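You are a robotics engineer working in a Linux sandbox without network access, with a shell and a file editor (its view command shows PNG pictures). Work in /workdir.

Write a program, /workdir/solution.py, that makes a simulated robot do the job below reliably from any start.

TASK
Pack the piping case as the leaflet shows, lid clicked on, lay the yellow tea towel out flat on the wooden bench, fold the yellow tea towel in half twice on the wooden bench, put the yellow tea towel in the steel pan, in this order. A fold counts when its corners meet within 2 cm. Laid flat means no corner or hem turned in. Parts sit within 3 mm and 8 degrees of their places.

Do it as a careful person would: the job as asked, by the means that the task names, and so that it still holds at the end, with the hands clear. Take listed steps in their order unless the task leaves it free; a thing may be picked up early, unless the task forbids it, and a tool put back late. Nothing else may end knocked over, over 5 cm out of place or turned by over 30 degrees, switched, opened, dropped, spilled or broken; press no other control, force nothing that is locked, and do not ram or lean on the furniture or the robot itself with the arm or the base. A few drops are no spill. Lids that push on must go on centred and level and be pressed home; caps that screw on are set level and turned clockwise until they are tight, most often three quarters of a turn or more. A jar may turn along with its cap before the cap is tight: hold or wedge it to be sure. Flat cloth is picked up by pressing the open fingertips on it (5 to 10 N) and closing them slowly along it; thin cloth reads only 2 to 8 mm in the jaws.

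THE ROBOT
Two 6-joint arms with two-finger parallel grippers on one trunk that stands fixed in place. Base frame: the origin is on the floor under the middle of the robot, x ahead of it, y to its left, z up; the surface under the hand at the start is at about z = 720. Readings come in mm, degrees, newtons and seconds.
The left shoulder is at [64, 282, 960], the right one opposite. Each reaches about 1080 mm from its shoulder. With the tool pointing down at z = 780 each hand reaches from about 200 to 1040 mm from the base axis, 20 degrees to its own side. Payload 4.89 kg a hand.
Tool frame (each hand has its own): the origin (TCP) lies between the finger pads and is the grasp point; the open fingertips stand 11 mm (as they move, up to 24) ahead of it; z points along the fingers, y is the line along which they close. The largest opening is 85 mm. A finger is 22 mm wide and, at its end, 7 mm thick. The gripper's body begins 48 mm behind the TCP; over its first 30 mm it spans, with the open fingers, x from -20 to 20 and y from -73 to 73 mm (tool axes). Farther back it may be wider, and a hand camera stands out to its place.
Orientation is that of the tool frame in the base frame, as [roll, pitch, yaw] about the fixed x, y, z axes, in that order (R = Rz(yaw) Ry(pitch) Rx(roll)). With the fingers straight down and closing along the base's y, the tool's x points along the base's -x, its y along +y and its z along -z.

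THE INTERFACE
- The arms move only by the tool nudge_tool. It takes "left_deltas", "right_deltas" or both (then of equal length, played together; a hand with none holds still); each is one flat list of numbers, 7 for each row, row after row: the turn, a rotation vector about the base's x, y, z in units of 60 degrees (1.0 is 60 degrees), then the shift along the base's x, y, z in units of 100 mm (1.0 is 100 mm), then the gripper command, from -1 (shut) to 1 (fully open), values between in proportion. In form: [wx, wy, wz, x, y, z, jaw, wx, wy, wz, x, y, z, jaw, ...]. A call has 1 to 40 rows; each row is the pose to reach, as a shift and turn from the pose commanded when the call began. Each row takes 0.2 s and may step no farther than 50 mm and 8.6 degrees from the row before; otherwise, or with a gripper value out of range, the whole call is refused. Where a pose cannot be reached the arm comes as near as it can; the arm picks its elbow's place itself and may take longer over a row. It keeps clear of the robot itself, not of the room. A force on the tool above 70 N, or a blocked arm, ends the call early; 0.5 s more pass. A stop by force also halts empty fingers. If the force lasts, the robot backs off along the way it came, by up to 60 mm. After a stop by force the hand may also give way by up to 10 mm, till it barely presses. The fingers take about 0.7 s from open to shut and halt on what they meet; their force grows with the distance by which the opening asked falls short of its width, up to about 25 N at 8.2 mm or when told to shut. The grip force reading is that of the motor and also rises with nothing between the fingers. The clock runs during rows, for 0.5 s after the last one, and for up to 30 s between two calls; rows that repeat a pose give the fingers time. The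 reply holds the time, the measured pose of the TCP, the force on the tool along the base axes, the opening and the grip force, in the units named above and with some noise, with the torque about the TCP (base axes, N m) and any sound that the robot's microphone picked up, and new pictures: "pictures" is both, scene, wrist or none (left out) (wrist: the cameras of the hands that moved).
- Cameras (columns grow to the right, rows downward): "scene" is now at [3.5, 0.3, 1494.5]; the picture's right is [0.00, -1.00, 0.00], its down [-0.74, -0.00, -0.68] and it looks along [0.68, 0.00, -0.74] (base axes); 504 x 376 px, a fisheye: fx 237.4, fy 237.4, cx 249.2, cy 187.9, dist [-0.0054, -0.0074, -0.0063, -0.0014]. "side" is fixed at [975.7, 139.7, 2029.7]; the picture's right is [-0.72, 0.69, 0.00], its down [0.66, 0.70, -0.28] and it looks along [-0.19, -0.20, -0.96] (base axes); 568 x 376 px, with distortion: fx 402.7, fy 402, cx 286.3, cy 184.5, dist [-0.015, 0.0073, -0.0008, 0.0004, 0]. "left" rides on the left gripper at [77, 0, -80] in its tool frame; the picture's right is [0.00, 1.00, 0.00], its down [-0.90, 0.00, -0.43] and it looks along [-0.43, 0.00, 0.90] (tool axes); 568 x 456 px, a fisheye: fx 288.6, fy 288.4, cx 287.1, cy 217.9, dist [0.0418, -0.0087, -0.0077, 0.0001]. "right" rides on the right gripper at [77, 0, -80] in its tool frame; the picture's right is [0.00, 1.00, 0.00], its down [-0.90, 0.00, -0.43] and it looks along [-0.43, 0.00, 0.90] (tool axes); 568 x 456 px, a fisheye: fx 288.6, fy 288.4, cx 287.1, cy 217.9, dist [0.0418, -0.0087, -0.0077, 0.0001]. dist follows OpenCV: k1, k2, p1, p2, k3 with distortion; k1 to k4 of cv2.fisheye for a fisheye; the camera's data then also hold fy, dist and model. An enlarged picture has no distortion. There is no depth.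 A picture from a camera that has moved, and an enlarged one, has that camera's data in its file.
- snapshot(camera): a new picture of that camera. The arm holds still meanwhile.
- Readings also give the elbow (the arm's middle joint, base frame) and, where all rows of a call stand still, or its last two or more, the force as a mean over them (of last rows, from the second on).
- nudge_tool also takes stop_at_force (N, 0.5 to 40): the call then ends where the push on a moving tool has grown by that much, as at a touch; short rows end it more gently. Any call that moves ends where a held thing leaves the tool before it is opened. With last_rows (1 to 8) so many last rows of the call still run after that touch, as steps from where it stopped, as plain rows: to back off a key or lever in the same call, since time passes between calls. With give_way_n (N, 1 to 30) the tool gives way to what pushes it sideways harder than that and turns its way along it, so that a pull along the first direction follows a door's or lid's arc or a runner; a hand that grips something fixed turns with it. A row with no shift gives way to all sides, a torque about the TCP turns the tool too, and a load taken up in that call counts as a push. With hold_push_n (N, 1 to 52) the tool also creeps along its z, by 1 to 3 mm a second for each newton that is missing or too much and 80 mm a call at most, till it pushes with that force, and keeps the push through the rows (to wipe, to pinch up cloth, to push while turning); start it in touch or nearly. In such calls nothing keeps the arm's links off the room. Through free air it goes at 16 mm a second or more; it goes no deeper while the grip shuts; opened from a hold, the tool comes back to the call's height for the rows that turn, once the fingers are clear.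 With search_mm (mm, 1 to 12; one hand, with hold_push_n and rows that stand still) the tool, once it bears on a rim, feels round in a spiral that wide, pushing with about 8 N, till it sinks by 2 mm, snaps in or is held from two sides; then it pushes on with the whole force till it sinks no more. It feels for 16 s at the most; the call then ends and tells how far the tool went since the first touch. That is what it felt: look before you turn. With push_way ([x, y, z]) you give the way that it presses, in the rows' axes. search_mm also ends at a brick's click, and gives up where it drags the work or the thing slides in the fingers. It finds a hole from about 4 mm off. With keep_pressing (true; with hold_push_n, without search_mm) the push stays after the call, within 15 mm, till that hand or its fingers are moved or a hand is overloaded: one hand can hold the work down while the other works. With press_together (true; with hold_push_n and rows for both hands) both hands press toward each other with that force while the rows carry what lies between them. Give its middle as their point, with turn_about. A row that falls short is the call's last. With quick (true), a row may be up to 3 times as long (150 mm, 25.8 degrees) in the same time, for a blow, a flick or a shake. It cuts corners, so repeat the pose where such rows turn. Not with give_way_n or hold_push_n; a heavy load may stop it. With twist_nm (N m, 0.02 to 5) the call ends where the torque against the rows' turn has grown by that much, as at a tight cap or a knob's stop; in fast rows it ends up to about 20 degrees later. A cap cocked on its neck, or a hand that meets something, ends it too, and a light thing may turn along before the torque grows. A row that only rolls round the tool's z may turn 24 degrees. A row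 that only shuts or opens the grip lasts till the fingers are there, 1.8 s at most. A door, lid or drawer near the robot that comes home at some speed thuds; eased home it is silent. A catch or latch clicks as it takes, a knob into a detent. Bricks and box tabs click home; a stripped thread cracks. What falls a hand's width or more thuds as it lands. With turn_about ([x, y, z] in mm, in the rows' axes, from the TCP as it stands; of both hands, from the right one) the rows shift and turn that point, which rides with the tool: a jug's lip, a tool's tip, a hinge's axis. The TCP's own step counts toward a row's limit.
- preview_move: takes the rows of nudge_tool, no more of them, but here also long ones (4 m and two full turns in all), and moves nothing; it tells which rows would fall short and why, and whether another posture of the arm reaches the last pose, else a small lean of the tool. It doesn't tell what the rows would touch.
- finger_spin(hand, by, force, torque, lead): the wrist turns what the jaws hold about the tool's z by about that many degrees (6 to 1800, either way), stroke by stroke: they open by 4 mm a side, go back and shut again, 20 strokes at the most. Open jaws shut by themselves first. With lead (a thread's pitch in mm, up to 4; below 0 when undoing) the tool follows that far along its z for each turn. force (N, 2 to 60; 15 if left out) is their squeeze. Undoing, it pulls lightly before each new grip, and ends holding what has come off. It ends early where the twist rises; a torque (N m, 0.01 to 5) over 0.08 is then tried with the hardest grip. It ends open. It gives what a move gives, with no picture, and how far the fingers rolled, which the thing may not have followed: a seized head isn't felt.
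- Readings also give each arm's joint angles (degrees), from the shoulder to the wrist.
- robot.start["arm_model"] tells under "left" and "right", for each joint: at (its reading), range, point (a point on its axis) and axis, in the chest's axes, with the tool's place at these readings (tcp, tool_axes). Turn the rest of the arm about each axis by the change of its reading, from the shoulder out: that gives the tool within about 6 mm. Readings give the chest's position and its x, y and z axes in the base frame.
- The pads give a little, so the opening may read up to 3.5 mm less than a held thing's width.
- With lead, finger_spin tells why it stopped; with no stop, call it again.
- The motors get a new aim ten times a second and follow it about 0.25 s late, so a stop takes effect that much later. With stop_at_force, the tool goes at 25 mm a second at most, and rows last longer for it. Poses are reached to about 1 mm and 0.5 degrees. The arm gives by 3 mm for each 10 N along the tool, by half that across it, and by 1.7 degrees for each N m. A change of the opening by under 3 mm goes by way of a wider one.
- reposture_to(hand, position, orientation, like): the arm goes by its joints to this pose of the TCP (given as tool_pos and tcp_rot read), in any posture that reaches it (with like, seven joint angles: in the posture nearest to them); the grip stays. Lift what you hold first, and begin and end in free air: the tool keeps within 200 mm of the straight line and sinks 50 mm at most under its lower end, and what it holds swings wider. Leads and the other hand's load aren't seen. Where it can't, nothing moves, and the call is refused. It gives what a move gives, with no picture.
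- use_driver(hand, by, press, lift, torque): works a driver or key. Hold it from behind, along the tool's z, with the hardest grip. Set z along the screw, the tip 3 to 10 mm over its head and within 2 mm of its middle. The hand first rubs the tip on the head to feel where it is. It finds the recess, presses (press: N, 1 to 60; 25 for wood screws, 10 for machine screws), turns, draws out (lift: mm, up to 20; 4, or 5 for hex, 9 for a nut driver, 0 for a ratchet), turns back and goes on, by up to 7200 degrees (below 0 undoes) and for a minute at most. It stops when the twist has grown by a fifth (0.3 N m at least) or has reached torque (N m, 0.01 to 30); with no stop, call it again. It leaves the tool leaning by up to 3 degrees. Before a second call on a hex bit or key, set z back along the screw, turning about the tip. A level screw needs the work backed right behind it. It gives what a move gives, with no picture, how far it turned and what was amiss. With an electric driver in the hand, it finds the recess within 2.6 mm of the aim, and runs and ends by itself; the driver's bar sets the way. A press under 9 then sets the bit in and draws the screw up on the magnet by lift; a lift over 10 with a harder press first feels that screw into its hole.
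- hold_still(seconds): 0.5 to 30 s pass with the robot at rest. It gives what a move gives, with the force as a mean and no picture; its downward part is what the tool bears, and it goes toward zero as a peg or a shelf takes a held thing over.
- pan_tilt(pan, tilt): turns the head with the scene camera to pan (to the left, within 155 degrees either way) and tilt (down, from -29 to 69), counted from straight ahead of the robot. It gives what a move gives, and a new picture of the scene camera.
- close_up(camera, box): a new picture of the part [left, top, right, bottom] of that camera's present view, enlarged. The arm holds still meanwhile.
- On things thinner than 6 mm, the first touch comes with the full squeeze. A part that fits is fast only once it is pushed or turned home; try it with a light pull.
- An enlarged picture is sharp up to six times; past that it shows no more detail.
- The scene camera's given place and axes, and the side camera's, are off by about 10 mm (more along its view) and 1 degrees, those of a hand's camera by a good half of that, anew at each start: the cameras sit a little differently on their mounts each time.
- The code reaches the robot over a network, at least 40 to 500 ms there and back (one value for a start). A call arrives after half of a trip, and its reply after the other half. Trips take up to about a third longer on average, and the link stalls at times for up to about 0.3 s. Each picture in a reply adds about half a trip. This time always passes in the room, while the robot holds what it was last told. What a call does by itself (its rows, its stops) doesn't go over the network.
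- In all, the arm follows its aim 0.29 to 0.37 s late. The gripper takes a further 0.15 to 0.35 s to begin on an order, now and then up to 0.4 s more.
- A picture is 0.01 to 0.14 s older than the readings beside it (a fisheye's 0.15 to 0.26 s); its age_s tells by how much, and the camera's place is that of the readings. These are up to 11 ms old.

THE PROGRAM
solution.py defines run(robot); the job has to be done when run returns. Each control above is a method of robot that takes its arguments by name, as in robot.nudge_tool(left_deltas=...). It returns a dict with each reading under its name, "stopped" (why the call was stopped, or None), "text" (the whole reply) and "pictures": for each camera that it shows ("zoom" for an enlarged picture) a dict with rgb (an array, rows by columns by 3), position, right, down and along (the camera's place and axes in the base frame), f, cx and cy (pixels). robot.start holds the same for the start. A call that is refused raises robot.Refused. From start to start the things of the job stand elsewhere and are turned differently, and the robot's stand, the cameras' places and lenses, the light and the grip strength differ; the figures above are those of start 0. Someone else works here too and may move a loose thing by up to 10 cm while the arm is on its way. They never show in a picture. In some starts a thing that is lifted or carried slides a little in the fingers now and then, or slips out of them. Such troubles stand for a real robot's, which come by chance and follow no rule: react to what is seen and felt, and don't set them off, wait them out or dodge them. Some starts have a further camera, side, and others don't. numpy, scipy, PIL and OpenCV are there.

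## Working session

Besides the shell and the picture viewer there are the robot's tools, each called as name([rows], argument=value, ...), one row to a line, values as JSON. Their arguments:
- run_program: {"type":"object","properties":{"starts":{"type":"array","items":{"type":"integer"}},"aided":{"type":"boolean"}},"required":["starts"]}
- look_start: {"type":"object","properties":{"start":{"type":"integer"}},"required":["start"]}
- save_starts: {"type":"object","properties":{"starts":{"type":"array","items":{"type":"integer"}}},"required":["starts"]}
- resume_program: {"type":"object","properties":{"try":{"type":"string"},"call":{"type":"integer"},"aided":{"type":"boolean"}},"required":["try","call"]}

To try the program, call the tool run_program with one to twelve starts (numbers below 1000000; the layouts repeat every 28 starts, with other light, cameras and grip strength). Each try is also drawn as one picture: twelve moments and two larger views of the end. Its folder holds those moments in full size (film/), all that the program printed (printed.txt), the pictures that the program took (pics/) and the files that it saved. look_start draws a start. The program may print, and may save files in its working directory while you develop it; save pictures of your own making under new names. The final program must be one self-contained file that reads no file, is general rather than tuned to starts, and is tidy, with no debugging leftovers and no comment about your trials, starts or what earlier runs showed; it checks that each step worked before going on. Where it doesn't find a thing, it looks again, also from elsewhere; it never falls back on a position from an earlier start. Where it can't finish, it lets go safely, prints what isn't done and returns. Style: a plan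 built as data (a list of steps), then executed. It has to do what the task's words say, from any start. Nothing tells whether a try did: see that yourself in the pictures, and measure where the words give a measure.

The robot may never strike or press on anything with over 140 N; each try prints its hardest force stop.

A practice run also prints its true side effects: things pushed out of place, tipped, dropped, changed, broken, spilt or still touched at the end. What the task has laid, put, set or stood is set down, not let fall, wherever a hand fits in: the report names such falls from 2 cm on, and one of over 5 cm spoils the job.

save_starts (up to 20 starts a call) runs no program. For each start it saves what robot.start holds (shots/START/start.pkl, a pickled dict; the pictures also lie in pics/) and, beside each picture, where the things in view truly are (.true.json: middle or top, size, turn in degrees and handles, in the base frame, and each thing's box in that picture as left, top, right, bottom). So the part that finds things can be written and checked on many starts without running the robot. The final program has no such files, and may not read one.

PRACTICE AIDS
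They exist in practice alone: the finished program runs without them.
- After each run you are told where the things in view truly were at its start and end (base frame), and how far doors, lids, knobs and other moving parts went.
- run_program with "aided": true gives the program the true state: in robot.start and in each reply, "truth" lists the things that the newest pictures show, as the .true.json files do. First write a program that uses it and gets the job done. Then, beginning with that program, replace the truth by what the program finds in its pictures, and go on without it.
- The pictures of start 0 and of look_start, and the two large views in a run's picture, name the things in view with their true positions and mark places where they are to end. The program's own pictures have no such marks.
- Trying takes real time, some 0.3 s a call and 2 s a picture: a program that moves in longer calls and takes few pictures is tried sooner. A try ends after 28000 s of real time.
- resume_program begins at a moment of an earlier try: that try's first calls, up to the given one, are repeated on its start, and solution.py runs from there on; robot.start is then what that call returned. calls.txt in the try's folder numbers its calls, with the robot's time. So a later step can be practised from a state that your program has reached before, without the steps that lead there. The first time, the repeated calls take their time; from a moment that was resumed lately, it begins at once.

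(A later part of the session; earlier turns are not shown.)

```bash
cd /workdir; cat src/k_towel.py src/z_plan.py
```

```text
# ---------------------------------------------------------------- the towel

LENGTH, WIDTH = 410.0, 311.0
DIAGONAL = math.hypot(LENGTH, WIDTH)
PINCH_OPENING = 48.0
HEM_INSET, EDGE_INSET, TIP_INSET = 38.0, 22.0, 37.0


def hem_hangs(hem, holder=None):
    """The ways in which the towel can hang from a hem; a `holder` has its corner by the tip."""
    return [replace(hang, holds={hand: (left, ridge / 2 if hand == holder else ridge) for hand, (left, ridge) in hang.holds.items()})
            for hang in Hang.pairs(hem - 2 * EDGE_INSET - 15 * bool(holder), 90, LENGTH + WIDTH - hem - HEM_INSET - 12, loose=True)]


def corner_hang(hand):
    return Hang({hand: (0.0, 0.0)}, DIAGONAL - TIP_INSET)


def corner_pinch(point, yaw, end=0):
    """The pinch at a corner that points toward `yaw`. Its ridge runs out to the corner's tip, or else
    along the hem of which the corner is the left (1) or the right (-1) end."""
    ridge, inset = yaw + 45 * end, EDGE_INSET if end else TIP_INSET
    return Aim(level_frame(point, ridge).to_base([-inset, end * HEM_INSET, -1]), ridge, PINCH_OPENING, True,
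               thickness=ONE_LAYER, may_skew=True)


def corner_aim(cloth, corner, end=0):
    """The same, as near to the corner as both fingertips are on the cloth."""
    for deeper in range(0, 41, 4):
        aim = corner_pinch(corner.point - heading(corner.yaw) * deeper, corner.yaw, end)
        if cloth.plan_distance(aim.point + np.outer([-1, 1], heading(aim.yaw + 90)) * (PINCH_OPENING / 2 + 3)).max() < -2:
            break
    return aim


def fold_pinches(frame, width):
    """The stations at which two hands can pinch the two ends of a fold that runs along the frame's y."""
    return [hang.station(frame, PINCH_OPENING, True) for hang in Hang.pairs(width - 2 * EDGE_INSET, 90, 0.0)]


def side_lengths(corners):
    return np.linalg.norm(corners - np.roll(corners, -1, 0), axis=1)


def long_side_first(corners):
    sides = side_lengths(corners)
    return np.roll(corners, int(sides[::2].sum() < sides[1::2].sum()), 0)


class Spreader:
    """Lays the towel out flat.

    Hung from one corner and drawn out, it shows the opposite corner; laid down from these two, it shows the other two.
    Laid down from the ends of a hem it comes out nearly flat, and laid down once more from the other hem, quite flat.
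    """

    SPEED = 36.0

    def __init__(self, hands):
        self.hands, self.scene = hands, hands.scene
        self.taken = self.last_lay = None
        self.was_flat = False

    # ---- where it can be laid

    def hem_schemes(self, hem, holder=None):
        """The ways to lay it from the ends of a hem of this length: wholly on the free bench, where it can be folded,
        or, as a step on the way, with at least the half that trails there."""
        hands, depth, schemes = self.hands, LENGTH + WIDTH - hem, []
        for frame, cost in hands.placements(self.taken, (0, depth, hem), (0, depth, hem), 7.5, 45):
            run_in = hands.run_in_over_edge(frame, hem)
            lay = Lay(frame, 2 * cost + (0 if run_in else 30), run_in or 55.0, 7.0, bool(run_in), hem_leads=True)
            sequels = fold_pinches(lay.at(depth / 2, turned=90 * (hem == LENGTH)), WIDTH)
            schemes += [Scheme(0.0, {}, hang, lay, sequels) for hang in hem_hangs(hem, holder)]
        surcharge = 400 if self.last_lay and self.last_lay.height > 10 else 130
        for frame, cost in hands.placements(self.taken, (-25, 0.65 * depth, hem - 30), (-25, 0.65 * depth, hem), 22.5, 70):
            run_in = hands.run_in_over_edge(frame, hem)
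            lay = Lay(frame, cost + surcharge, run_in or 55.0, 20.0, bool(run_in), hem_leads=True)
            schemes += [Scheme(0.0, {}, hang, lay, []) for hang in hem_hangs(hem, holder)]
        return hands.planner.rank(schemes)

    def schemes_for_hem(self, schemes, right, left, holder=None):
        """These schemes for the hem between two corners, or between a corner and the aim of a hand that holds on."""
        outward, found = bearing(left.point - right.point) - 90, []
        corners = {end: corner for end, corner in ((-1, right), (1, left)) if isinstance(corner, Corner)}
        aims = {end: corner_aim(self.hands.cloth, corner, end) for end, corner in corners.items()}
        for scheme in schemes:
            pinches = {hand: aims[np.sign(side)] for hand, (side, _) in scheme.hang.holds.items() if np.sign(side) in aims}
            swing = abs(wrap(bearing(scheme.lay.frame.r[:, 0]) - outward))
            if swing < 125 and holder not in pinches:
                found.append(replace(scheme, cost=0.2 * swing + 30 * sum(corner.flaw for corner in corners.values()), pinches=pinches))
        return found

    def drawing_schemes(self, hand):
        """The ways to draw it out from one corner so that the other hand can take the corner that trails."""
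        schemes, hang = [], corner_hang(hand)
        for frame, cost in self.hands.placements(self.taken, (-85, 190, 170), (-115, 330, 230), 30, 70):
            lay = Lay(frame, cost, 95.0, 130.0)
            trailing = corner_pinch(frame.p, bearing(-frame.r[:, 0]))
            aslant = abs(wrap(bearing(frame.r[:, 0]) - self.scene.bench.yaw - (90 if hand == "left" else -90)))
            if aslant < 125:
                schemes.append(Scheme(0.25 * aslant, {}, hang, lay, [{**lay.stations(hang)[-1], other(hand): trailing}]))
        return schemes

    def diagonal_schemes(self):
        """The ways to lay it from two opposite corners so that, with one of them still held, the other hand can take another."""
        schemes, (holder,), hang = [], self.hands.holding, Hang.pairs(DIAGONAL - 2 * TIP_INSET, 90, 232.0, loose=True)[0]
        side = np.sign(hang.holds[holder][0])
        for frame, cost in self.hands.placements(self.taken, (-40, 130, 300), (-40, 200, 420), 15, 80):
            run_in, aslant = self.hands.run_in_over_edge(frame, 140), abs(wrap(bearing(frame.r[:, 0]) - self.scene.bench.yaw))
            for height in (45.0, 120.0) if aslant < 65 else ():
                lay = Lay(frame, cost + 0.15 * height + (0 if run_in else 40), run_in + 25 if run_in else 70.0, height, bool(run_in))
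                for end, surcharge in ((side, 0.0), (-side, 250.0)):
                    apex = corner_pinch(lay.at(0, 70 * end).p, bearing(-frame.r[:, 0]), side)
                    schemes.append(Scheme(surcharge, {}, hang, lay, [{holder: lay.stations(hang)[-1][holder], other(holder): apex}]))
        return schemes

    # ---- the passes

    def carry(self, schemes, middle, spares=()):
        scheme = self.hands.lift([replace(scheme, at_corners=True) for scheme in schemes], middle, self.SPEED, spares)
        self.hands.lay(scheme, self.SPEED)
        return scheme

    def lift_by_corner(self, cloth, schemes, height):
        """Lifts the towel by the corner that looks best; `schemes` holds those of each hand."""
        corners = sorted(cloth.corners(), key=lambda corner: 5 * min(corner.flaw, 4) - dist(corner.point, cloth.middle))
        log('CORNERS',[(np.round(c.point[:2]).astype(int).tolist(),round(c.yaw),round(c.flaw,1)) for c in corners])
        schemes = {hand: self.hands.planner.rank(schemes(hand))[:20] for hand in HANDS}
        for corner in corners:
            with contextlib.suppress(Unreachable):
                return self.hands.lift([replace(scheme, pinches={hand: corner_aim(cloth, corner)}, at_corners=True) for hand in HANDS
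                                        for scheme in schemes[hand]], at_height(cloth.middle, self.scene.floor + height), self.SPEED)
        raise Unreachable("no corner of the towel is within reach")

    def lay_by_diagonal(self, drawn):
        """Takes the end that trails in the free hand and lays the towel down from both."""
        hands, (holder,) = self.hands, self.hands.holding
        cloth = hands.watch(drawn.lay.at(30).p)
        corners = [corner for corner in cloth.corners() if heading(corner.yaw) @ drawn.lay.frame.r[:, 0] < 0.2]
        log('ENDS',[(np.round(drawn.lay.frame.to_local(c.point)[:2]).astype(int).tolist(),round(c.flaw,1)) for c in corners])
        if not corners:
            raise Missed("the towel's trailing end is not in sight")
        aim = corner_aim(cloth, max(corners, key=lambda corner: dist(corner.point, hands.rig.fingertips(holder))))
        middle = at_height((aim.point + hands.rig.fingertips(holder)) / 2, self.scene.floor + 230)
        return self.carry([replace(scheme, pinches={other(holder): aim}) for scheme in self.diagonal_schemes()], middle)

    def lay_by_next_corner(self, laid):
        """After a diagonal lay, with one hand holding on: the other takes the corner of the upper flap, and they lay the towel down."""
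        hands, (holder,) = self.hands, self.hands.holding
        held, cloth = Aim.of(hands.rig.pose(holder), hands.holding[holder]), hands.watch(laid.lay.at(50).p)
        corners = [corner for corner in cloth.corners() if dist(corner.point, laid.lay.frame.p) < 190 and corner.flaw < 3
                   and heading(corner.yaw) @ laid.lay.frame.r[:, 0] < -0.4]
        log('NEXT',holder,[(np.round(laid.lay.frame.to_local(c.point)[:2]).astype(int).tolist(),round(c.flaw,1),round(dist(c.point,held.point)),round(1000*cloth.edge_on_top(c),1)) for c in corners])
        schemes = functools.cache(functools.partial(self.hem_schemes, holder=holder))
        for corner in sorted(corners, key=cloth.edge_on_top, reverse=True):
            likely, unlikely = sorted((WIDTH, LENGTH), key=lambda hem: abs(hem - 36 - dist(corner.point, held.point)))
            ends = (held, corner) if laid.hang.holds[holder][0] > 0 else (corner, held)
            with contextlib.suppress(Unreachable):
                return self.carry(self.schemes_for_hem(schemes(likely), *ends, holder),
                                  at_height((corner.point + held.point) / 2, self.scene.floor + 280), schemes(unlikely))
        return None

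    def open_out(self, cloth):
        hands, drawn = self.hands, self.lift_by_corner(cloth, self.drawing_schemes, 300.0)
        hands.lay(drawn, self.SPEED)
        for shortfall in (25, 25, 45, 70):
            (first,) = hands.holding
            laid = self.lay_by_diagonal(drawn)
            opposite = laid.hang.span > DIAGONAL - 2 * TIP_INSET - shortfall
            hands.release([other(first) if opposite else first])
            scheme = opposite and self.lay_by_next_corner(laid)
            if scheme:
                return scheme
            drawn = self.carry(self.drawing_schemes(*hands.holding), at_height(laid.lay.at(150).p, self.scene.floor + 330))
        raise Missed("the hands do not find the ends of a hem")

    def lay_by_hem(self, cloth):
        """Lays the towel down from the ends of one of its hems; None if it shows none that the hands can take."""
        corners = [corner for corner in cloth.corners() if corner.flaw < 2.0 and self.scene.on_bench(0)(corner.point)]
        log('HEMS',[(np.round(c.point[:2]).astype(int).tolist(),round(c.yaw),round(c.flaw,1)) for c in cloth.corners()])
        laying, schemes = functools.cache(self.hem_schemes), []
        for (right, left), hem in itertools.product(itertools.permutations(corners, 2), (WIDTH, LENGTH)):
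            outward, missing = bearing(left.point - right.point) - 90, hem - dist(right.point, left.point)
            if -18 < missing < 55 and max(abs(wrap(right.yaw - outward + 45)), abs(wrap(left.yaw - outward - 45))) < 28 \
                    and np.abs(cloth.plan_distance(np.linspace(right.point, left.point, 9))).max() < 30:
                held_last = 1 + heading(outward) @ self.last_lay.frame.r[:, 0] if self.last_lay else 0.0
                schemes += [replace(scheme, cost=scheme.cost + 5 * max(missing - 4, 0) + 70 * held_last)
                            for scheme in self.schemes_for_hem(laying(hem), right, left)]
        with contextlib.suppress(Unreachable):
            return schemes and self.carry(schemes, at_height(cloth.middle, self.scene.floor + 230), laying(LENGTH) + laying(WIDTH))
        return None

    def lies_flat(self, cloth):
        """Whether the towel's outline is that of the whole towel, with straight sides and sharp corners, on the free bench."""
        corners = long_side_first(cloth.quadrangle())
        rim = np.vstack([np.linspace(a, b, 16) for a, b in zip(corners, np.roll(corners, -1, 0))])
        missing, wavy = np.array([LENGTH, WIDTH] * 2) + 8 - side_lengths(corners), np.abs(cloth.plan_distance(rim)).max()
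        log('FLAT?',np.round(side_lengths(corners)),'needs',np.round(missing),'blunt',round(cloth.plan_distance(corners).max()),'wavy',round(wavy),'area',round(cloth.area/LENGTH/WIDTH,3),'room',round(self.taken.plan_distance(rim).min()),round(cloth.sure.mean(),3))
        return np.abs(missing).max() < 13 and wavy < 12 and self.taken.plan_distance(rim).min() > -15 and all(
            cloth.bluntness(corner, bearing(unit(corner - before) + unit(corner - after))) < 1.55
            for before, corner, after in zip(np.roll(corners, 1, 0), corners, np.roll(corners, -1, 0)))

    def let_go(self):
        """Lays down what the hands still hold."""
        hands, rig = self.hands, self.hands.rig
        for hand in sorted(hands.holding, key=rig.width):
            down = rig.fingertips(hand)[2] < self.scene.floor + 50 and self.scene.on_bench(40)(rig.fingertips(hand))
            if len(hands.holding) == 1 and not down and rig.width(hand) > HELD_WIDTH:
                with contextlib.suppress(Failed):
                    lays = [Lay(frame, cost, 0.0, 20.0, heaped=230.0)
                            for frame, cost in hands.placements(self.scene.taken(), (-70, 200, 150), (-110, 260, 240), 30, 110)]
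                    self.carry([Scheme(0.0, {}, corner_hang(hand), lay, []) for lay in lays], rig.fingertips(hand) + UP * 30)
            hands.release([hand])

    def uncover(self):
        """Lifts the towel, looks for tips where it lay, and lays it down clear of all tips."""
        scene, cloth = self.scene, self.hands.watch()
        places = [level_frame(cloth.middle + heading(yaw) * 230 + UP * 60, yaw) for yaw in range(0, 360, 30)]
        lays = [Lay(frame, 0.0, 0.0, 300.0, heaped=100.0) for frame in places if scene.bench.plan_distance(frame.p) < -40
                and min(scene.things[name].plan_distance(frame.p) for name in ("leaflet", "lid")) > 110]
        try:
            self.lift_by_corner(cloth, lambda hand: [Scheme(0.0, {}, corner_hang(hand), lay, []) for lay in lays], 520.0)
            view = self.hands.rig.look_at(cloth.middle, 380.0, [hand for hand in HANDS if hand not in self.hands.holding])
            if view:
                known = dict(scene.things)
                scene.find_towel([view])
                scene.find_tips([view])
                scene.things.update(known)
        finally:
            self.let_go()
        self.hands.watch(scene.bench.pose.to_base([-110, 0, 0]))

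    def lay_flat(self):
        """If an earlier call has ended with the towel flat, it is laid down anew even if it still is."""
        place, anew, self.last_lay = None, self.was_flat, None
        for _ in range(12):
            try:
                cloth, self.taken = self.hands.watch(place), self.scene.taken()
                if not anew and self.lies_flat(cloth):
                    self.was_flat = True
                    return
                scheme, anew = self.lay_by_hem(cloth) or self.open_out(cloth), False
                self.hands.release(HANDS, scheme)
                self.last_lay, place = scheme.lay, scheme.lay.at(scheme.hang.drop / 2 + 20).p
            except (Missed, Dropped, Blocked) as trouble:
                log('TROUBLE',repr(trouble))
                self.let_go()
                place = None
        raise Failed("the towel does not lie flat")


class Folder:
    """Folds the towel by lifting it along its middle and laying it down again, and takes it to the pan."""

    HALF, QUARTER = LENGTH / 2 + 5, WIDTH / 2 + 5
    GATHER_OPENING = 64.0

    def __init__(self, hands):
        self.hands, self.scene = hands, hands.scene
        self.hems_side = self.corners_side = None

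    def fold_schemes(self, cloth, lays):
        """The ways to fold the towel across its longer sides; `lays` pairs each lay with its sequels.
        Loose layers are pinched farther from their edge, and have to be thick enough in the fingers."""
        corners, layered, schemes = long_side_first(cloth.quadrangle()), self.hems_side is not None, []
        ends = np.array([corners[:2].mean(0), corners[2:].mean(0)])
        ends += [way * (EDGE_INSET + 10 * (layered and way @ self.hems_side < 0)) for way in map(unit, ends[::-1] - ends)]
        drop = side_lengths(corners)[::2].sum() / 4 - 14
        for yaw in bearing(ends[0] - ends[1]) + np.array([90, -90]):
            frame = level_frame(ends.mean(0) - UP, yaw)
            for hang, (lay, sequels) in itertools.product(Hang.pairs(dist(*ends), 90, drop), lays):
                swing = abs(wrap(bearing(lay.frame.r[:, 0]) - yaw))
                pinches = {hand: replace(aim, thickness=TWO_LAYERS, force=V['force2']) if layered and (aim.point - frame.p) @ self.hems_side > 0 else aim
                           for hand, aim in hang.station(frame, PINCH_OPENING, True).items()}
                if swing < 130:
                    schemes.append(Scheme(0.25 * swing + 0.04 * dist(lay.frame.p, frame.p), pinches, hang, lay, sequels))
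        return schemes, ends.mean(0) + UP * (drop + 35)

    def lift(self, schemes_for, speed):
        """Takes the towel up; if it has been moved since it was watched, it is watched again."""
        for _ in range(2):
            with contextlib.suppress(Displaced):
                return self.hands.lift(*schemes_for(self.hands.cloth), speed)
            self.hands.watch()
        return self.hands.lift(*schemes_for(self.hands.cloth), speed)

    def fold(self, lays, speed):
        scheme = self.lift(lambda cloth: self.fold_schemes(cloth, lays), speed)
        self.hands.lay(scheme, speed)
        self.hands.release(HANDS, scheme)
        return scheme

    def check_fold(self, place, halved, across):
        """Layers that do not meet make the outline longer by half of what they miss, and wider by all of it."""
        corners = self.hands.watch(place).quadrangle()
        sides = np.sort(side_lengths(corners))
        log('FOLD?',np.round(sides),np.round(self.hands.cloth.plan_distance(corners),1))
        if np.hypot(2 * np.abs(sides[:2] - halved).max(), np.abs(sides[2:] - across).max()) > 50:
            raise Missed("the towel's corners do not meet")

    def fold_once(self):
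        hands, lays, self.hems_side = self.hands, [], None
        for frame, cost in hands.placements(self.scene.taken(), (-20, self.HALF, WIDTH + 8), (-35, self.HALF + 10, WIDTH + 30), 15, 70):
            lay = Lay(frame, cost, 30.0, 6.0, lean=V["lean1"])
            lays.append((lay, fold_pinches(lay.at(self.HALF / 2, turned=90), self.HALF - 12)))
        lay = self.fold(lays, 26.0).lay
        self.hems_side = -lay.frame.r[:, 0]
        self.check_fold(lay.at(self.HALF / 2).p, self.HALF, WIDTH + 7)

    def fold_twice(self):
        hands, lays = self.hands, []
        carriers = [hand for hand in HANDS if np.isfinite(hands.planner.estimate([{hand: Aim(self.scene.things["pan"].pose.p, 0.0)}]))]
        for frame, cost in hands.placements(self.scene.taken(), (-8, self.QUARTER, self.HALF + 44), (0, self.QUARTER + 22, self.HALF + 104), 15, 50):
            run_in = hands.run_in_over_edge(frame, self.HALF)
            cost += 0.5 * abs(wrap(bearing(frame.r[:, 0]) - self.scene.bench.yaw)) if run_in else 220
            lay = Lay(frame, cost, run_in or 30.0, 9.0, bool(run_in), lean=V["lean2"])
            lays.append((lay, [{hand: Aim(lay.at(30).p, bearing(frame.r[:, 0]), self.GATHER_OPENING, True)} for hand in carriers]))
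        scheme = self.fold(lays, 18.0)
        with_hems = max(HANDS, key=lambda hand: hands.pinched[hand] @ self.hems_side)
        self.corners_side = scheme.lay.frame.r @ [-1, np.sign(scheme.hang.holds[with_hems][0]), 0]
        self.check_fold(scheme.lay.at(self.QUARTER / 2).p, self.QUARTER, self.HALF)

    def pan_schemes(self, cloth):
        """The ways to take all layers beside the towel's four corners, and to lay it in the pan with that end ahead."""
        corners, pan, schemes = cloth.quadrangle(), self.scene.things["pan"], []
        free, *neighbours = np.roll(corners, -int(np.argmax(corners @ self.corners_side)), 0)[[0, 1, 3]]
        short, long = sorted((corner - free for corner in neighbours), key=np.linalg.norm)
        inward = np.cross(UP, unit(short)) * np.sign(np.cross(short, long)[2])
        aim = Aim(free + unit(short) * 30 + inward * (V['open'] / 2 - 8), bearing(-short), V['open'], True, inward, FOUR_LAYERS, force=V['force4'])
        far, middle = free + short + long, free + (short + long) / 2
        ahead = aim.point + inward * (V['open'] / 2 - 6) - far
        for hand, yaw in itertools.product(HANDS, pan.yaw + np.array([90, -90])):
            turned = turn(UP, yaw - bearing(long))
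            frame = level_frame(at_height(pan.pose.p + turned @ (far - middle), self.scene.floor + 4), bearing(turned @ ahead))
            hang = Hang({hand: (0.0, wrap(aim.yaw - bearing(ahead)))}, np.linalg.norm(ahead))
            schemes.append(Scheme(0.1 * abs(wrap(yaw - bearing(long))), {hand: aim}, hang, Lay(frame, 0.0, 5.0, 12.0), []))
        return schemes, middle + UP * 255

    def put_in_pan(self):
        hands, scene = self.hands, self.scene
        view = hands.rig.look_at(scene.things["pan"].pose.p, 400.0)
        if not (view and scene.find_pan([view])) and not scene.find_pan(scene.overview()):
            raise Failed("the pan is not in sight")
        hands.lay(self.lift(self.pan_schemes, 20.0), 18.0)
        hands.release(list(hands.holding))
        cloth = hands.watch(at_height(scene.things["pan"].pose.p, scene.floor))
        log('PAN?',np.round(scene.things["pan"].pose.to_local(cloth.quadrangle())[:,:2]).tolist())
        if scene.things["pan"].plan_distance(cloth.outline).max() > 10:
            raise Missed("the towel is not wholly in the pan")
# ---------------------------------------------------------------- the plan

@dataclass
class Step:
    """One step of the job. If it fails, the plan goes on from the step named `again_from`, or ends if there is none."""

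    name: str
    action: object
    again_from: str = None


def build_plan(rig, scene, spreader):
    packer, folder = Packer(rig, scene, spreader.uncover), Folder(spreader.hands)
    lay_flat = "lay the towel out flat"
    return [
        Step("find the things of the job", scene.survey),
        *(Step(f"put the {colour} tip on its peg", functools.partial(packer.pack_tip, colour)) for colour in COLOURS),
        Step("click the lid on", Closer(rig, scene).close),
        Step(lay_flat, spreader.lay_flat),
        Step("fold the towel in half", folder.fold_once, again_from=lay_flat),
        Step("fold the towel in half again", folder.fold_twice, again_from=lay_flat),
        Step("put the towel in the pan", folder.put_in_pan, again_from=lay_flat),
    ]


def execute(plan, let_go, restarts=4):
    """Runs the steps in their order; returns those that are not done."""
    names, index = [step.name for step in plan], 0
    while index < len(plan):
        step = plan[index]
        log('=====',step.name)
        try:
            step.action()
            index += 1
        except Failed as trouble:
            print(f"Could not {step.name}: {trouble}.")
            log('FAILED',repr(trouble))
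            with contextlib.suppress(Failed):
                let_go()
            if step.again_from is None or restarts == 0:
                break
            index, restarts = names.index(step.again_from), restarts - 1
    return names[index:]


def run(robot):
    rig = Rig(robot)
    scene = Scene(rig)
    spreader = Spreader(ClothHands(rig, scene))
    left_undone = execute(build_plan(rig, scene, spreader), spreader.let_go)
    for hand in HANDS * 2:
        with contextlib.suppress(Failed):
            rig.park(hand)
    print("Not done: " + "; ".join(left_undone) + "." if left_undone else "The job is done.")
```

```bash
cd /workdir; cat src/f_outline.py src/b_kin.py; cat dev/t_kin.py
```

```text
# ---------------------------------------------------------------- the outline of cloth

def yellow_cloth(view):
    red, green, blue = cv2.split(view.rgb.astype(np.float32))
    return ramp((2 * green - red - blue) / (green + 25), 0.16, 0.32) * ramp(abs(view.hue - 52), 26, 20)


def shading(view):
    return np.log(view.rgb.mean(2).astype(np.float32) + 10)


def creases(view):
    return np.hypot(*np.gradient(cv2.GaussianBlur(shading(view), (0, 0), 1.0)))


def largest_part(mask):
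    count, labels, stats, _ = cv2.connectedComponentsWithStats(mask.astype(np.uint8))
    return labels == 1 + np.argmax(stats[1:, cv2.CC_STAT_AREA]) if count > 1 else np.zeros(mask.shape, bool)


def fitted_line(points):
    """A point on the line that fits these points best, and its direction from the first toward the last."""
    vx, vy, x, y = cv2.fitLine(points[:, :2].astype(np.float32), cv2.DIST_HUBER, 1.0, 0.01, 0.001)[:, 0]
    way = np.array([vx, vy, 0.0])
    return np.array([x, y, points[0, 2]]), way * (1 if way @ (points[-1] - points[0]) >= 0 else -1)


def crossing(first, second):
    (a, u), (b, v) = first, second
    return a + u * np.cross(b - a, v)[2] / (np.cross(u, v)[2] or 1e-9)


class Region:
    """A part of the bench's level: each pixel of the sheet holds its signed distance from the part's outline."""

    def __init__(self, sheet, mask):
        mask = mask.astype(np.uint8)
        self.sheet = sheet
        self.gaps = (cv2.distanceTransform(1 - mask, cv2.DIST_L2, 5) - cv2.distanceTransform(mask, cv2.DIST_L2, 5)) * sheet.scale

    def plan_distance(self, points):
        pixels = self.sheet.to_pixels(points)
        inside = np.clip(np.round(pixels), 0, np.array(self.gaps.shape[::-1]) - 1).astype(int)
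        return self.gaps[inside[..., 1], inside[..., 0]] + np.linalg.norm(pixels - inside, axis=-1) * self.sheet.scale


@dataclass
class Corner:
    """A point that sticks out of an outline toward `yaw`; its flaw is under 1 for a smooth right angle with straight sides."""

    point: np.ndarray
    yaw: float
    flaw: float


class Cloth(Region):
    """Cloth on the bench. Its outline runs counterclockwise in even steps; it is `sure` where it is seen from both sides."""

    STEP = 2.0

    def __init__(self, sheet, mask, seen, views):
        super().__init__(sheet, mask)
        self.views = views
        contour = max(cv2.findContours(mask.astype(np.uint8), cv2.RETR_EXTERNAL, cv2.CHAIN_APPROX_NONE)[0], key=len)[:, 0]
        points = ndimage.gaussian_filter1d(sheet.to_base(contour), 1.0, axis=0, mode="wrap")
        points = points[::1 if np.cross(points, np.roll(points, -1, 0))[:, 2].sum() > 0 else -1]
        marks = np.cumsum(np.linalg.norm(points - np.roll(points, 1, 0), axis=1))
        points = np.column_stack([np.interp(np.arange(0, marks[-1], self.STEP), marks, axis, period=marks[-1]) for axis in points.T])
        outward = np.cross(np.roll(points, -2, 0) - np.roll(points, 2, 0), UP)
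        self.outline = points + outward / np.maximum(np.linalg.norm(outward, axis=1, keepdims=True), 1e-9) * sheet.scale / 2
        self.sure = Region(sheet, ~np.pad(seen[1:-1, 1:-1], 1)).plan_distance(self.outline) > 3 * sheet.scale
        self.area = mask.sum() * sheet.scale ** 2
        self.middle = sheet.to_base(np.argwhere(mask).mean(0)[::-1])

    @staticmethod
    def find(views, sheet):
        values, seen = merged(views, sheet, yellow_cloth)
        mask = ndimage.binary_fill_holes(cv2.morphologyEx((values > 0.5).astype(np.uint8), cv2.MORPH_CLOSE, np.ones((3, 3))))
        mask = largest_part(cv2.morphologyEx(mask.astype(np.uint8), cv2.MORPH_OPEN, np.ones((3, 3))))
        return Cloth(sheet, mask, seen, views) if mask.sum() * sheet.scale ** 2 > 2000 else None

    def distance(self, points):
        aside, above = self.plan_distance(points), points[..., 2] - self.sheet.frame.p[2]
        return np.maximum(np.maximum(aside, 0.9 * aside + 0.4 * (above - 10)), above - 70)

    def corners(self):
        back, ahead = self.outline - np.roll(self.outline, 14, 0), np.roll(self.outline, -14, 0) - self.outline
        turning = np.degrees(np.arctan2(np.cross(back, ahead)[:, 2], np.sum(back * ahead, 1)))
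        found = []
        for k in np.flatnonzero((turning > 40) & (turning == ndimage.maximum_filter1d(turning, 29, mode="wrap"))):
            near = (k + np.arange(-25, 26)) % len(self.outline)
            sides = self.outline[near[:22]], self.outline[near[-22:]]
            lines = [fitted_line(side) for side in sides]
            angle = wrap(bearing(lines[1][1]) - bearing(lines[0][1]))
            bent = max(np.abs(np.cross(way, side - point)[:, 2]).max() for side, (point, way) in zip(sides, lines))
            blunt = np.linalg.norm(self.outline[near] - crossing(*lines), axis=1).min()
            flaw, yaw = np.linalg.norm([(angle - 90) / 18, bent / 4.5, blunt / 9]), bearing(lines[0][1] - lines[1][1])
            point = crossing(*lines) if flaw < 1.2 else self.outline[k]
            if self.sure[near[15:-15]].all():
                found.append(Corner(point, yaw, math.hypot(flaw, max(self.roughness(point - heading(yaw) * 45) - 1, 0))))
        return found

    def bluntness(self, corner, yaw):
        """How much cloth there is just behind the tip of a corner that points toward `yaw`: 1 for a sharp right angle."""
        sheet = Sheet.around(corner, (100, 100), 0.7, yaw)
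        depths = np.sort(sheet.points()[largest_part(merged(self.views, sheet, yellow_cloth)[0] > 0.5)] @ -heading(yaw))
        return np.sum(depths < depths[12] + 12) * sheet.scale ** 2 / 209 if len(depths) > 12 else np.inf

    def roughness(self, point, radius=36.0):
        """How creased the cloth is round a point: about 1 where it lies smooth."""
        sheet = Sheet.around(point, (2 * radius,) * 2, 2.0)
        values, seen = merged(self.views, sheet, creases)
        inside = seen & (self.plan_distance(sheet.points()) < -6) & (np.linalg.norm(sheet.points() - point, axis=-1) < radius)
        return values[inside].mean() / 0.0055 if inside.any() else 4.0

    def edge_on_top(self, corner):
        """How plainly one of a corner's edges runs on over other cloth, as that of an upper layer does."""
        strengths = [0.0]
        for view, side, skew in itertools.product(self.views[-1:], (-135, 135), np.arange(-6, 6.1, 1.5)):
            frame = level_frame(corner.point, corner.yaw + side + skew)
            points = frame.to_base(np.dstack([*np.meshgrid(np.arange(-9, 9.1, 0.5), np.arange(30, 230, 1.0))[::-1], np.zeros((200, 37))]))
            rows = np.flatnonzero(((self.plan_distance(points) < -3) & view.sees(points)).all(1))[:45]
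            if len(rows) > 20:
                profile = np.median(np.diff(view.sample(shading(view), view.project(points[rows])), axis=1), 0)
                strengths.append(np.abs(ndimage.gaussian_filter1d(profile, 1.0) - ndimage.gaussian_filter1d(profile, 5.0))[5:-5].max())
        return max(strengths)

    def quadrangle(self):
        """The corners, counterclockwise, of the four straight sides that fit the outline best."""
        corners = np.array([at_height(xy, self.middle[2]) for xy in cv2.boxPoints(cv2.minAreaRect(self.outline[:, :2].astype(np.float32)))])
        corners = corners[np.argsort([bearing(corner - corners.mean(0)) for corner in corners])]
        lines = []
        for a, b in zip(corners, np.roll(corners, -1, 0)):
            along, inward = level_frame(a, bearing(b - a)).to_local(self.outline)[:, :2].T
            side = (abs(along / dist(a, b) - 0.5) < 0.42) & (inward < 35)
            lines.append(fitted_line(self.outline[side][np.argsort(along[side])]) if side.sum() > 5 else (a, unit(b - a)))
        return np.array([crossing(lines[k - 1], lines[k]) for k in range(4)])

    def shift_to(self, newer, around, radius):
        """How far the outline round a point has moved in a newer sight of it; None if it is no longer like itself."""
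        points = newer.outline[newer.sure & (np.linalg.norm(newer.outline - around, axis=1) < radius)][::2]
        if len(points) < 12:
            return None
        shifts = np.dstack([*np.meshgrid(*[np.arange(-36.0, 37.0, 2.0)] * 2), np.zeros((37, 37))]).reshape(-1, 3)
        misses = np.minimum(np.abs(self.plan_distance(points - shifts[:, None])), 12)
        best = np.argmin(misses.mean(1) + 0.04 * np.linalg.norm(shifts, axis=1))
        log('  shift',shifts[best],round(misses[best].mean(),1),round(np.mean(misses[best] < 7),2),len(points))
        return shifts[best] if np.mean(misses[best] < 7) > 0.4 else None
# ---------------------------------------------------------------- the arms' kinematics

class Arm:
    """Closed-form kinematics of one arm, elbow up and wrist outward as it starts."""

    UPPER, FORE, OFFSET, WRIST, TOOL = 425.0, 392.0, 134.0, 100.0, 242.0
    JOINT_MARGIN = np.array([3.0, 3.0, 12.0, 4.0, 3.0, 3.0])
    WRIST_BEND = (18.0, 158.0)

    def __init__(self, hand, start):
        model = start["arm_model"][hand]
        self.mirror = np.array([1.0, 1.0 if hand == "left" else -1.0, 1.0])
        self.base = np.array(start["chest position"]) + model["point"][0]
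        ranges = np.delete(np.array(model["range"]), 2, axis=0)
        self.low = ranges[:, 0] + self.JOINT_MARGIN
        self.high = ranges[:, 1] - self.JOINT_MARGIN
        self.low[4], self.high[4] = self.WRIST_BEND

    def solve(self, p, r):
        """For n poses: joint angles (n, 6), whether each is within reach, and the joints' places (n, 6, 3)."""
        x, z = r[:, :, 0] * self.mirror, r[:, :, 2] * self.mirror
        wrist = (p - self.base) * self.mirror - self.TOOL * z
        span = np.maximum(np.hypot(wrist[:, 0], wrist[:, 1]), 1.0)
        swing = np.arctan2(wrist[:, 1], wrist[:, 0]) + np.arcsin(np.minimum(self.OFFSET / span, 1.0))
        out = np.stack([np.cos(swing), np.sin(swing), 0 * swing], 1)
        side = np.cross(UP, out)
        link = np.cross(z, side)
        link /= np.maximum(np.linalg.norm(link, axis=1, keepdims=True), 1e-9)
        knuckle = wrist - self.WRIST * link + self.OFFSET * side
        ahead, above = np.sum(knuckle * out, 1), knuckle[:, 2]
        cosine = (ahead ** 2 + above ** 2 - self.UPPER ** 2 - self.FORE ** 2) / (2 * self.UPPER * self.FORE)
        bend = np.arccos(np.clip(cosine, -1, 1))
        rise = np.arctan2(ahead, above) - np.arctan2(self.FORE * np.sin(bend), self.UPPER + self.FORE * np.cos(bend))
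        pitch = np.degrees(rise + bend - np.arctan2(np.sum(link * out, 1), link[:, 2])) + 90
        roll = np.arctan2(np.sum(np.cross(link, x) * z, 1), -np.sum(link * x, 1))
        joints = np.stack([-np.degrees(swing), np.degrees(rise), np.degrees(bend), wrap(pitch - 104) + 104,
                           np.degrees(np.arccos(np.clip(-np.sum(z * side, 1), -1, 1))), np.degrees(roll)], 1)
        fits = np.all((joints >= self.low) & (joints <= self.high), 1) & (span > self.OFFSET + 60)
        elbow = self.UPPER * (np.sin(rise)[:, None] * out + np.cos(rise)[:, None] * UP)
        inward = -self.OFFSET * side
        places = np.stack([inward, elbow + inward, elbow, knuckle, knuckle + inward, wrist], 1)
        return joints, fits, places * self.mirror + self.base

    def joints(self, pose):
        return self.solve(pose.p[None], pose.r[None])[0][0]

    def pose(self, joints):
        swing, rise, bend, pitch, lean, roll = joints
        out = heading(-swing)
        side = np.cross(UP, out)
        upper, fore, link = (turn(side, a) @ UP for a in (rise, rise + bend, rise + bend + 90 - pitch))
        z = turn(link, lean) @ -side
        x = turn(-z, roll) @ -link
        p = self.UPPER * upper + self.FORE * fore - self.OFFSET * side + self.WRIST * link + self.TOOL * z
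        x, z = x * self.mirror, z * self.mirror
        return Pose(p * self.mirror + self.base, np.column_stack([x, np.cross(z, x), z]))

    def fits(self, poses):
        """Which of these poses are within reach."""
        return self.solve(*stacked(poses))[1]

    def follows(self, poses):
        """Whether the arm can follow these closely spaced poses without a jump of any joint."""
        joints, fits, _ = self.solve(*stacked(poses))
        return bool(fits[1:].all() and np.abs(np.diff(joints, axis=0, prepend=joints[:1])).max() < 45)

    def swing(self, start, goal):
        """The poses passed when all joints turn evenly from start to goal."""
        first, last = self.joints(start), self.joints(goal)
        count = int(np.abs(last - first).max() / 3) + 2
        return [self.pose(first + (last - first) * s) for s in np.linspace(0, 1, count + 1)[1:-1]] + [goal]
"""offline kinematic test of the towel pipeline with ideal cloth: python dev/t_kin.py N..."""
import sys
VERB='-v' in sys.argv
OUT=[]
V=dict(back=12,hem=45,lean1=50,lean2=48,force2=8.4,step=5.5,open=64,force4=8)
def log(*a):
    OUT.append(' '.join(map(str,a)))
    if VERB: print(*a)
exec(open('/workdir/dev/lib.py').read())
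np.set_printoptions(suppress=True,linewidth=200,precision=1)
class KinRobot:
    def __init__(s,n):
        s.start=start(n); s.r=dict(s.start); s.time=0; s.rig=None; s.mingap=999; s.minclear=999; s.layers=0
    def nudge_tool(s,pictures=None,**kw):
        rig=s.rig; r=dict(s.r); tr={}
        for h in HANDS:
            if h+'_deltas' not in kw: continue
            D=np.reshape(kw[h+'_deltas'],(-1,7)); P=rig.pose(h)
            st=np.diff(np.vstack([np.zeros(7),D]),axis=0)
            assert np.linalg.norm(st[:,3:6],axis=1).max()<=.5001 and max(np.linalg.norm(turn_between(rotation(a*60),rotation(b*60))) for a,b in zip(np.vstack([np.zeros(3),D[:-1,:3]]),D[:,:3]))<=8.6,('step',st)
            tr[h]=[Pose(P.p+d[3:6]*100,rotation(d[:3]*60)@P.r) for d in D]
            if 'stop_at_force' in kw:
                if len([k for k in kw if 'deltas' in k])==2: pass
                else: tr[h]=[q for q in tr[h] if q.advanced(finger_reach(rig.opening[h])).p[2]-11*abs(q.r[2,0])>720] or [P]
        if len(tr)==2 and 'stop_at_force' in kw:
            ok=[k for k in range(len(tr['left'])) if dist(tr['left'][k].advanced(24).p,tr['right'][k].advanced(24).p)<=s.span] or [0]
            tr={h:tr[h][:ok[-1]+1] for h in tr}
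        for h in tr:
            J,f,_=rig.arms[h].solve(*stacked(tr[h])); a=rig.arms[h]
            if not ((J>=a.low-[3,3,9,4,8,3])&(J<=a.high+[3,3,9,4,8,3])).all(): log('!! unreachable row',h,np.round(J[~f][0]))
            c=rig.clearance(h,tr[h],ignore=('bench','towel')).min(); s.minclear=min(s.minclear,c)
            Q=tr[h][-1]; w=(np.reshape(kw[h+'_deltas'],(-1,7))[-1,6]+1)*42.5
            r[h+'_tool_pos']=Q.p.tolist(); r[h+'_tcp_rot']=Rotation.from_matrix(Q.r).as_euler('xyz',degrees=True).tolist(); r[h+'_gripper_width']=max(w,{0:2.4,1:4.,2:9.}[s.layers]); r[h+'_finger_force']=25.
        s.mingap=min(s.mingap,rig.arm_gap(tr).min()); s.time+=.2*len(next(iter(tr.values())))+.8
        r['stopped']=None; r['text']=''; s.r=r; return r
def mkscene(n):
    rb=KinRobot(n); rig=Rig(rb); rb.rig=rig; sc=Scene(rig); T=truth(n); B=T['wooden bench']; yaw=B['yaw']-90; yaw=wrap(yaw,180) if abs(wrap(yaw,180))<44 else 45
    sc.bench=Box.standing(B['top'],yaw,BENCH,719); F=level_frame(at_height(B['top'],720)-heading(yaw)*347.5,yaw)
    t=T['piping case']; sc.things['case']=Box.standing(t['centre'],t['yaw'],CASE,720); sc.set_lid(level_frame(at_height(t['centre'],783),t['yaw']))
    t=T['towel pan']; b=Box.standing(t['top'],t['yaw'],PAN,720); sc.things['pan']=Tray(b.pose,b.size)
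    sc.things['board']=Box.standing(F.to_base([314,335,0]),yaw,BOARD,720)
    foot=level_frame(F.to_base([448,70,0]),yaw); face=foot.r@turn([0,1,0],27); sl=265/math.cos(math.radians(27))
    sc.things['leaflet']=Box(Pose(foot.p+face@[10,0,sl/2],face),np.array([20.,480,sl])); sc.things["leaflet's back"]=Box.standing(foot.to_base([158,0,0]),yaw,(70,480,265),720)
    for nm,sd in (('fl',1),('fr',-1)): sc.things[nm]=Box.standing(sc.bench.pose.to_base([0,sd*1005,0]),yaw,(855,800,50),720)
    for h in HANDS:
        Q=rig.resting_pose(h); rb.r[h+'_tool_pos']=Q.p.tolist(); rb.r[h+'_tcp_rot']=Rotation.from_matrix(Q.r).as_euler('xyz',degrees=True).tolist()
    rig.reading=rb.r
    return rb,rig,sc,T
def mkcloth(sc,polys):
    sh=sc.area(2.0); sh.frame.p[2]=722; m=np.zeros(sh.shape,np.uint8)
    for P in polys: cv2.fillPoly(m,[np.int32(sh.to_pixels(np.array(P))*16)],1,shift=4)
    sc.things['towel']=Cloth(sh,m>0,np.ones(sh.shape,bool),[]); return sc.things['towel']
Cloth.roughness=Cloth.bluntness=lambda *a:1.0
ClothHands.holds_all=lambda *a:True
Cloth.edge_on_top=lambda s,c:0.006*((c.point[1]>s.middle[1])==('-L' in sys.argv))
def trial(n):
    rb,rig,sc,T=mkscene(n); H=ClothHands(rig,sc); sp=Spreader(H); fo=Folder(H); state={}
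    t=T['yellow tea towel']; c=at_height(t['centre'],722); A=at_height(t['own_corners'][3],722); fr=level_frame(A,bearing(c-A))
    state['polys']=[c+circle(95),fr.to_base([(0,0,0),(90,90,0),(90,-90,0)])]; mkcloth(sc,state['polys'])
    rig.look=lambda cam:'view'; sc.find_towel=lambda v:mkcloth(sc,state['polys']); sc.find_pan=lambda v:True
    H.displacement=lambda *a:np.zeros(3)
    ost=H.stretch
    def stretch(l): rb.span=448 if l>460 else (375 if H.span>300 else 275); ost(l)
    H.stretch=stretch; olay=H.lay
    def lay(s,speed):
        olay(s,speed); F=s.lay.frame; d=s.hang.drop
        rect=lambda a,b,w:F.to_base([(a,-w/2,0),(b,-w/2,0),(b,w/2,0),(a,w/2,0)])
        if d>450: P=[F.to_base([(0,0,0),(70,70,0),(350,90,0),(350,-90,0),(70,-70,0)])]
        elif d>340: P=[rect(0,418 if s.lay.height<10 else 300,318)]
        elif d==261: P=[rect(0,318 if s.lay.height<10 else 230,418)]
        elif d==232: P=[F.to_base([(0,69*k,0),(225,240*k,0),(225,-230*k,0)]) for k in (1,-1)]
        elif len(s.hang.holds)==2: P=[rect(0,d+15,318 if d>180 else 210)]
        else: P=[sc.things['pan'].pose.to_base([(-75,-100,0),(75,-100,0),(75,100,0),(-75,100,0)])]
        state['polys']=P
    H.lay=lay; t0=time.time(); res='OK'
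    try:
        for f in (sp.lay_flat,fo.fold_once,fo.fold_twice,fo.put_in_pan): log('==',f.__name__); rb.layers={'fold_twice':1,'put_in_pan':2}.get(f.__name__,0); f()
    except Failed as e: res=repr(e)+' in '+f.__name__
    except Exception:
        import traceback; res=traceback.format_exc()[-500:]
    return f'{n} {res} cpu{time.time()-t0:.0f} move{rb.time:.0f} gap{rb.mingap:.0f} clear{rb.minclear:.0f} costs {[l.split()[1] for l in OUT if l.startswith("SCHEME")]} {[l for l in OUT if l.startswith(("TROUBLE","!!"))][:2]}'
for n in [int(a) for a in sys.argv[1:] if a.isdigit()]:
    OUT.clear(); print(trial(n),flush=True); open(f'/tmp/kin{n}.txt','w').write('\n'.join(OUT))
```

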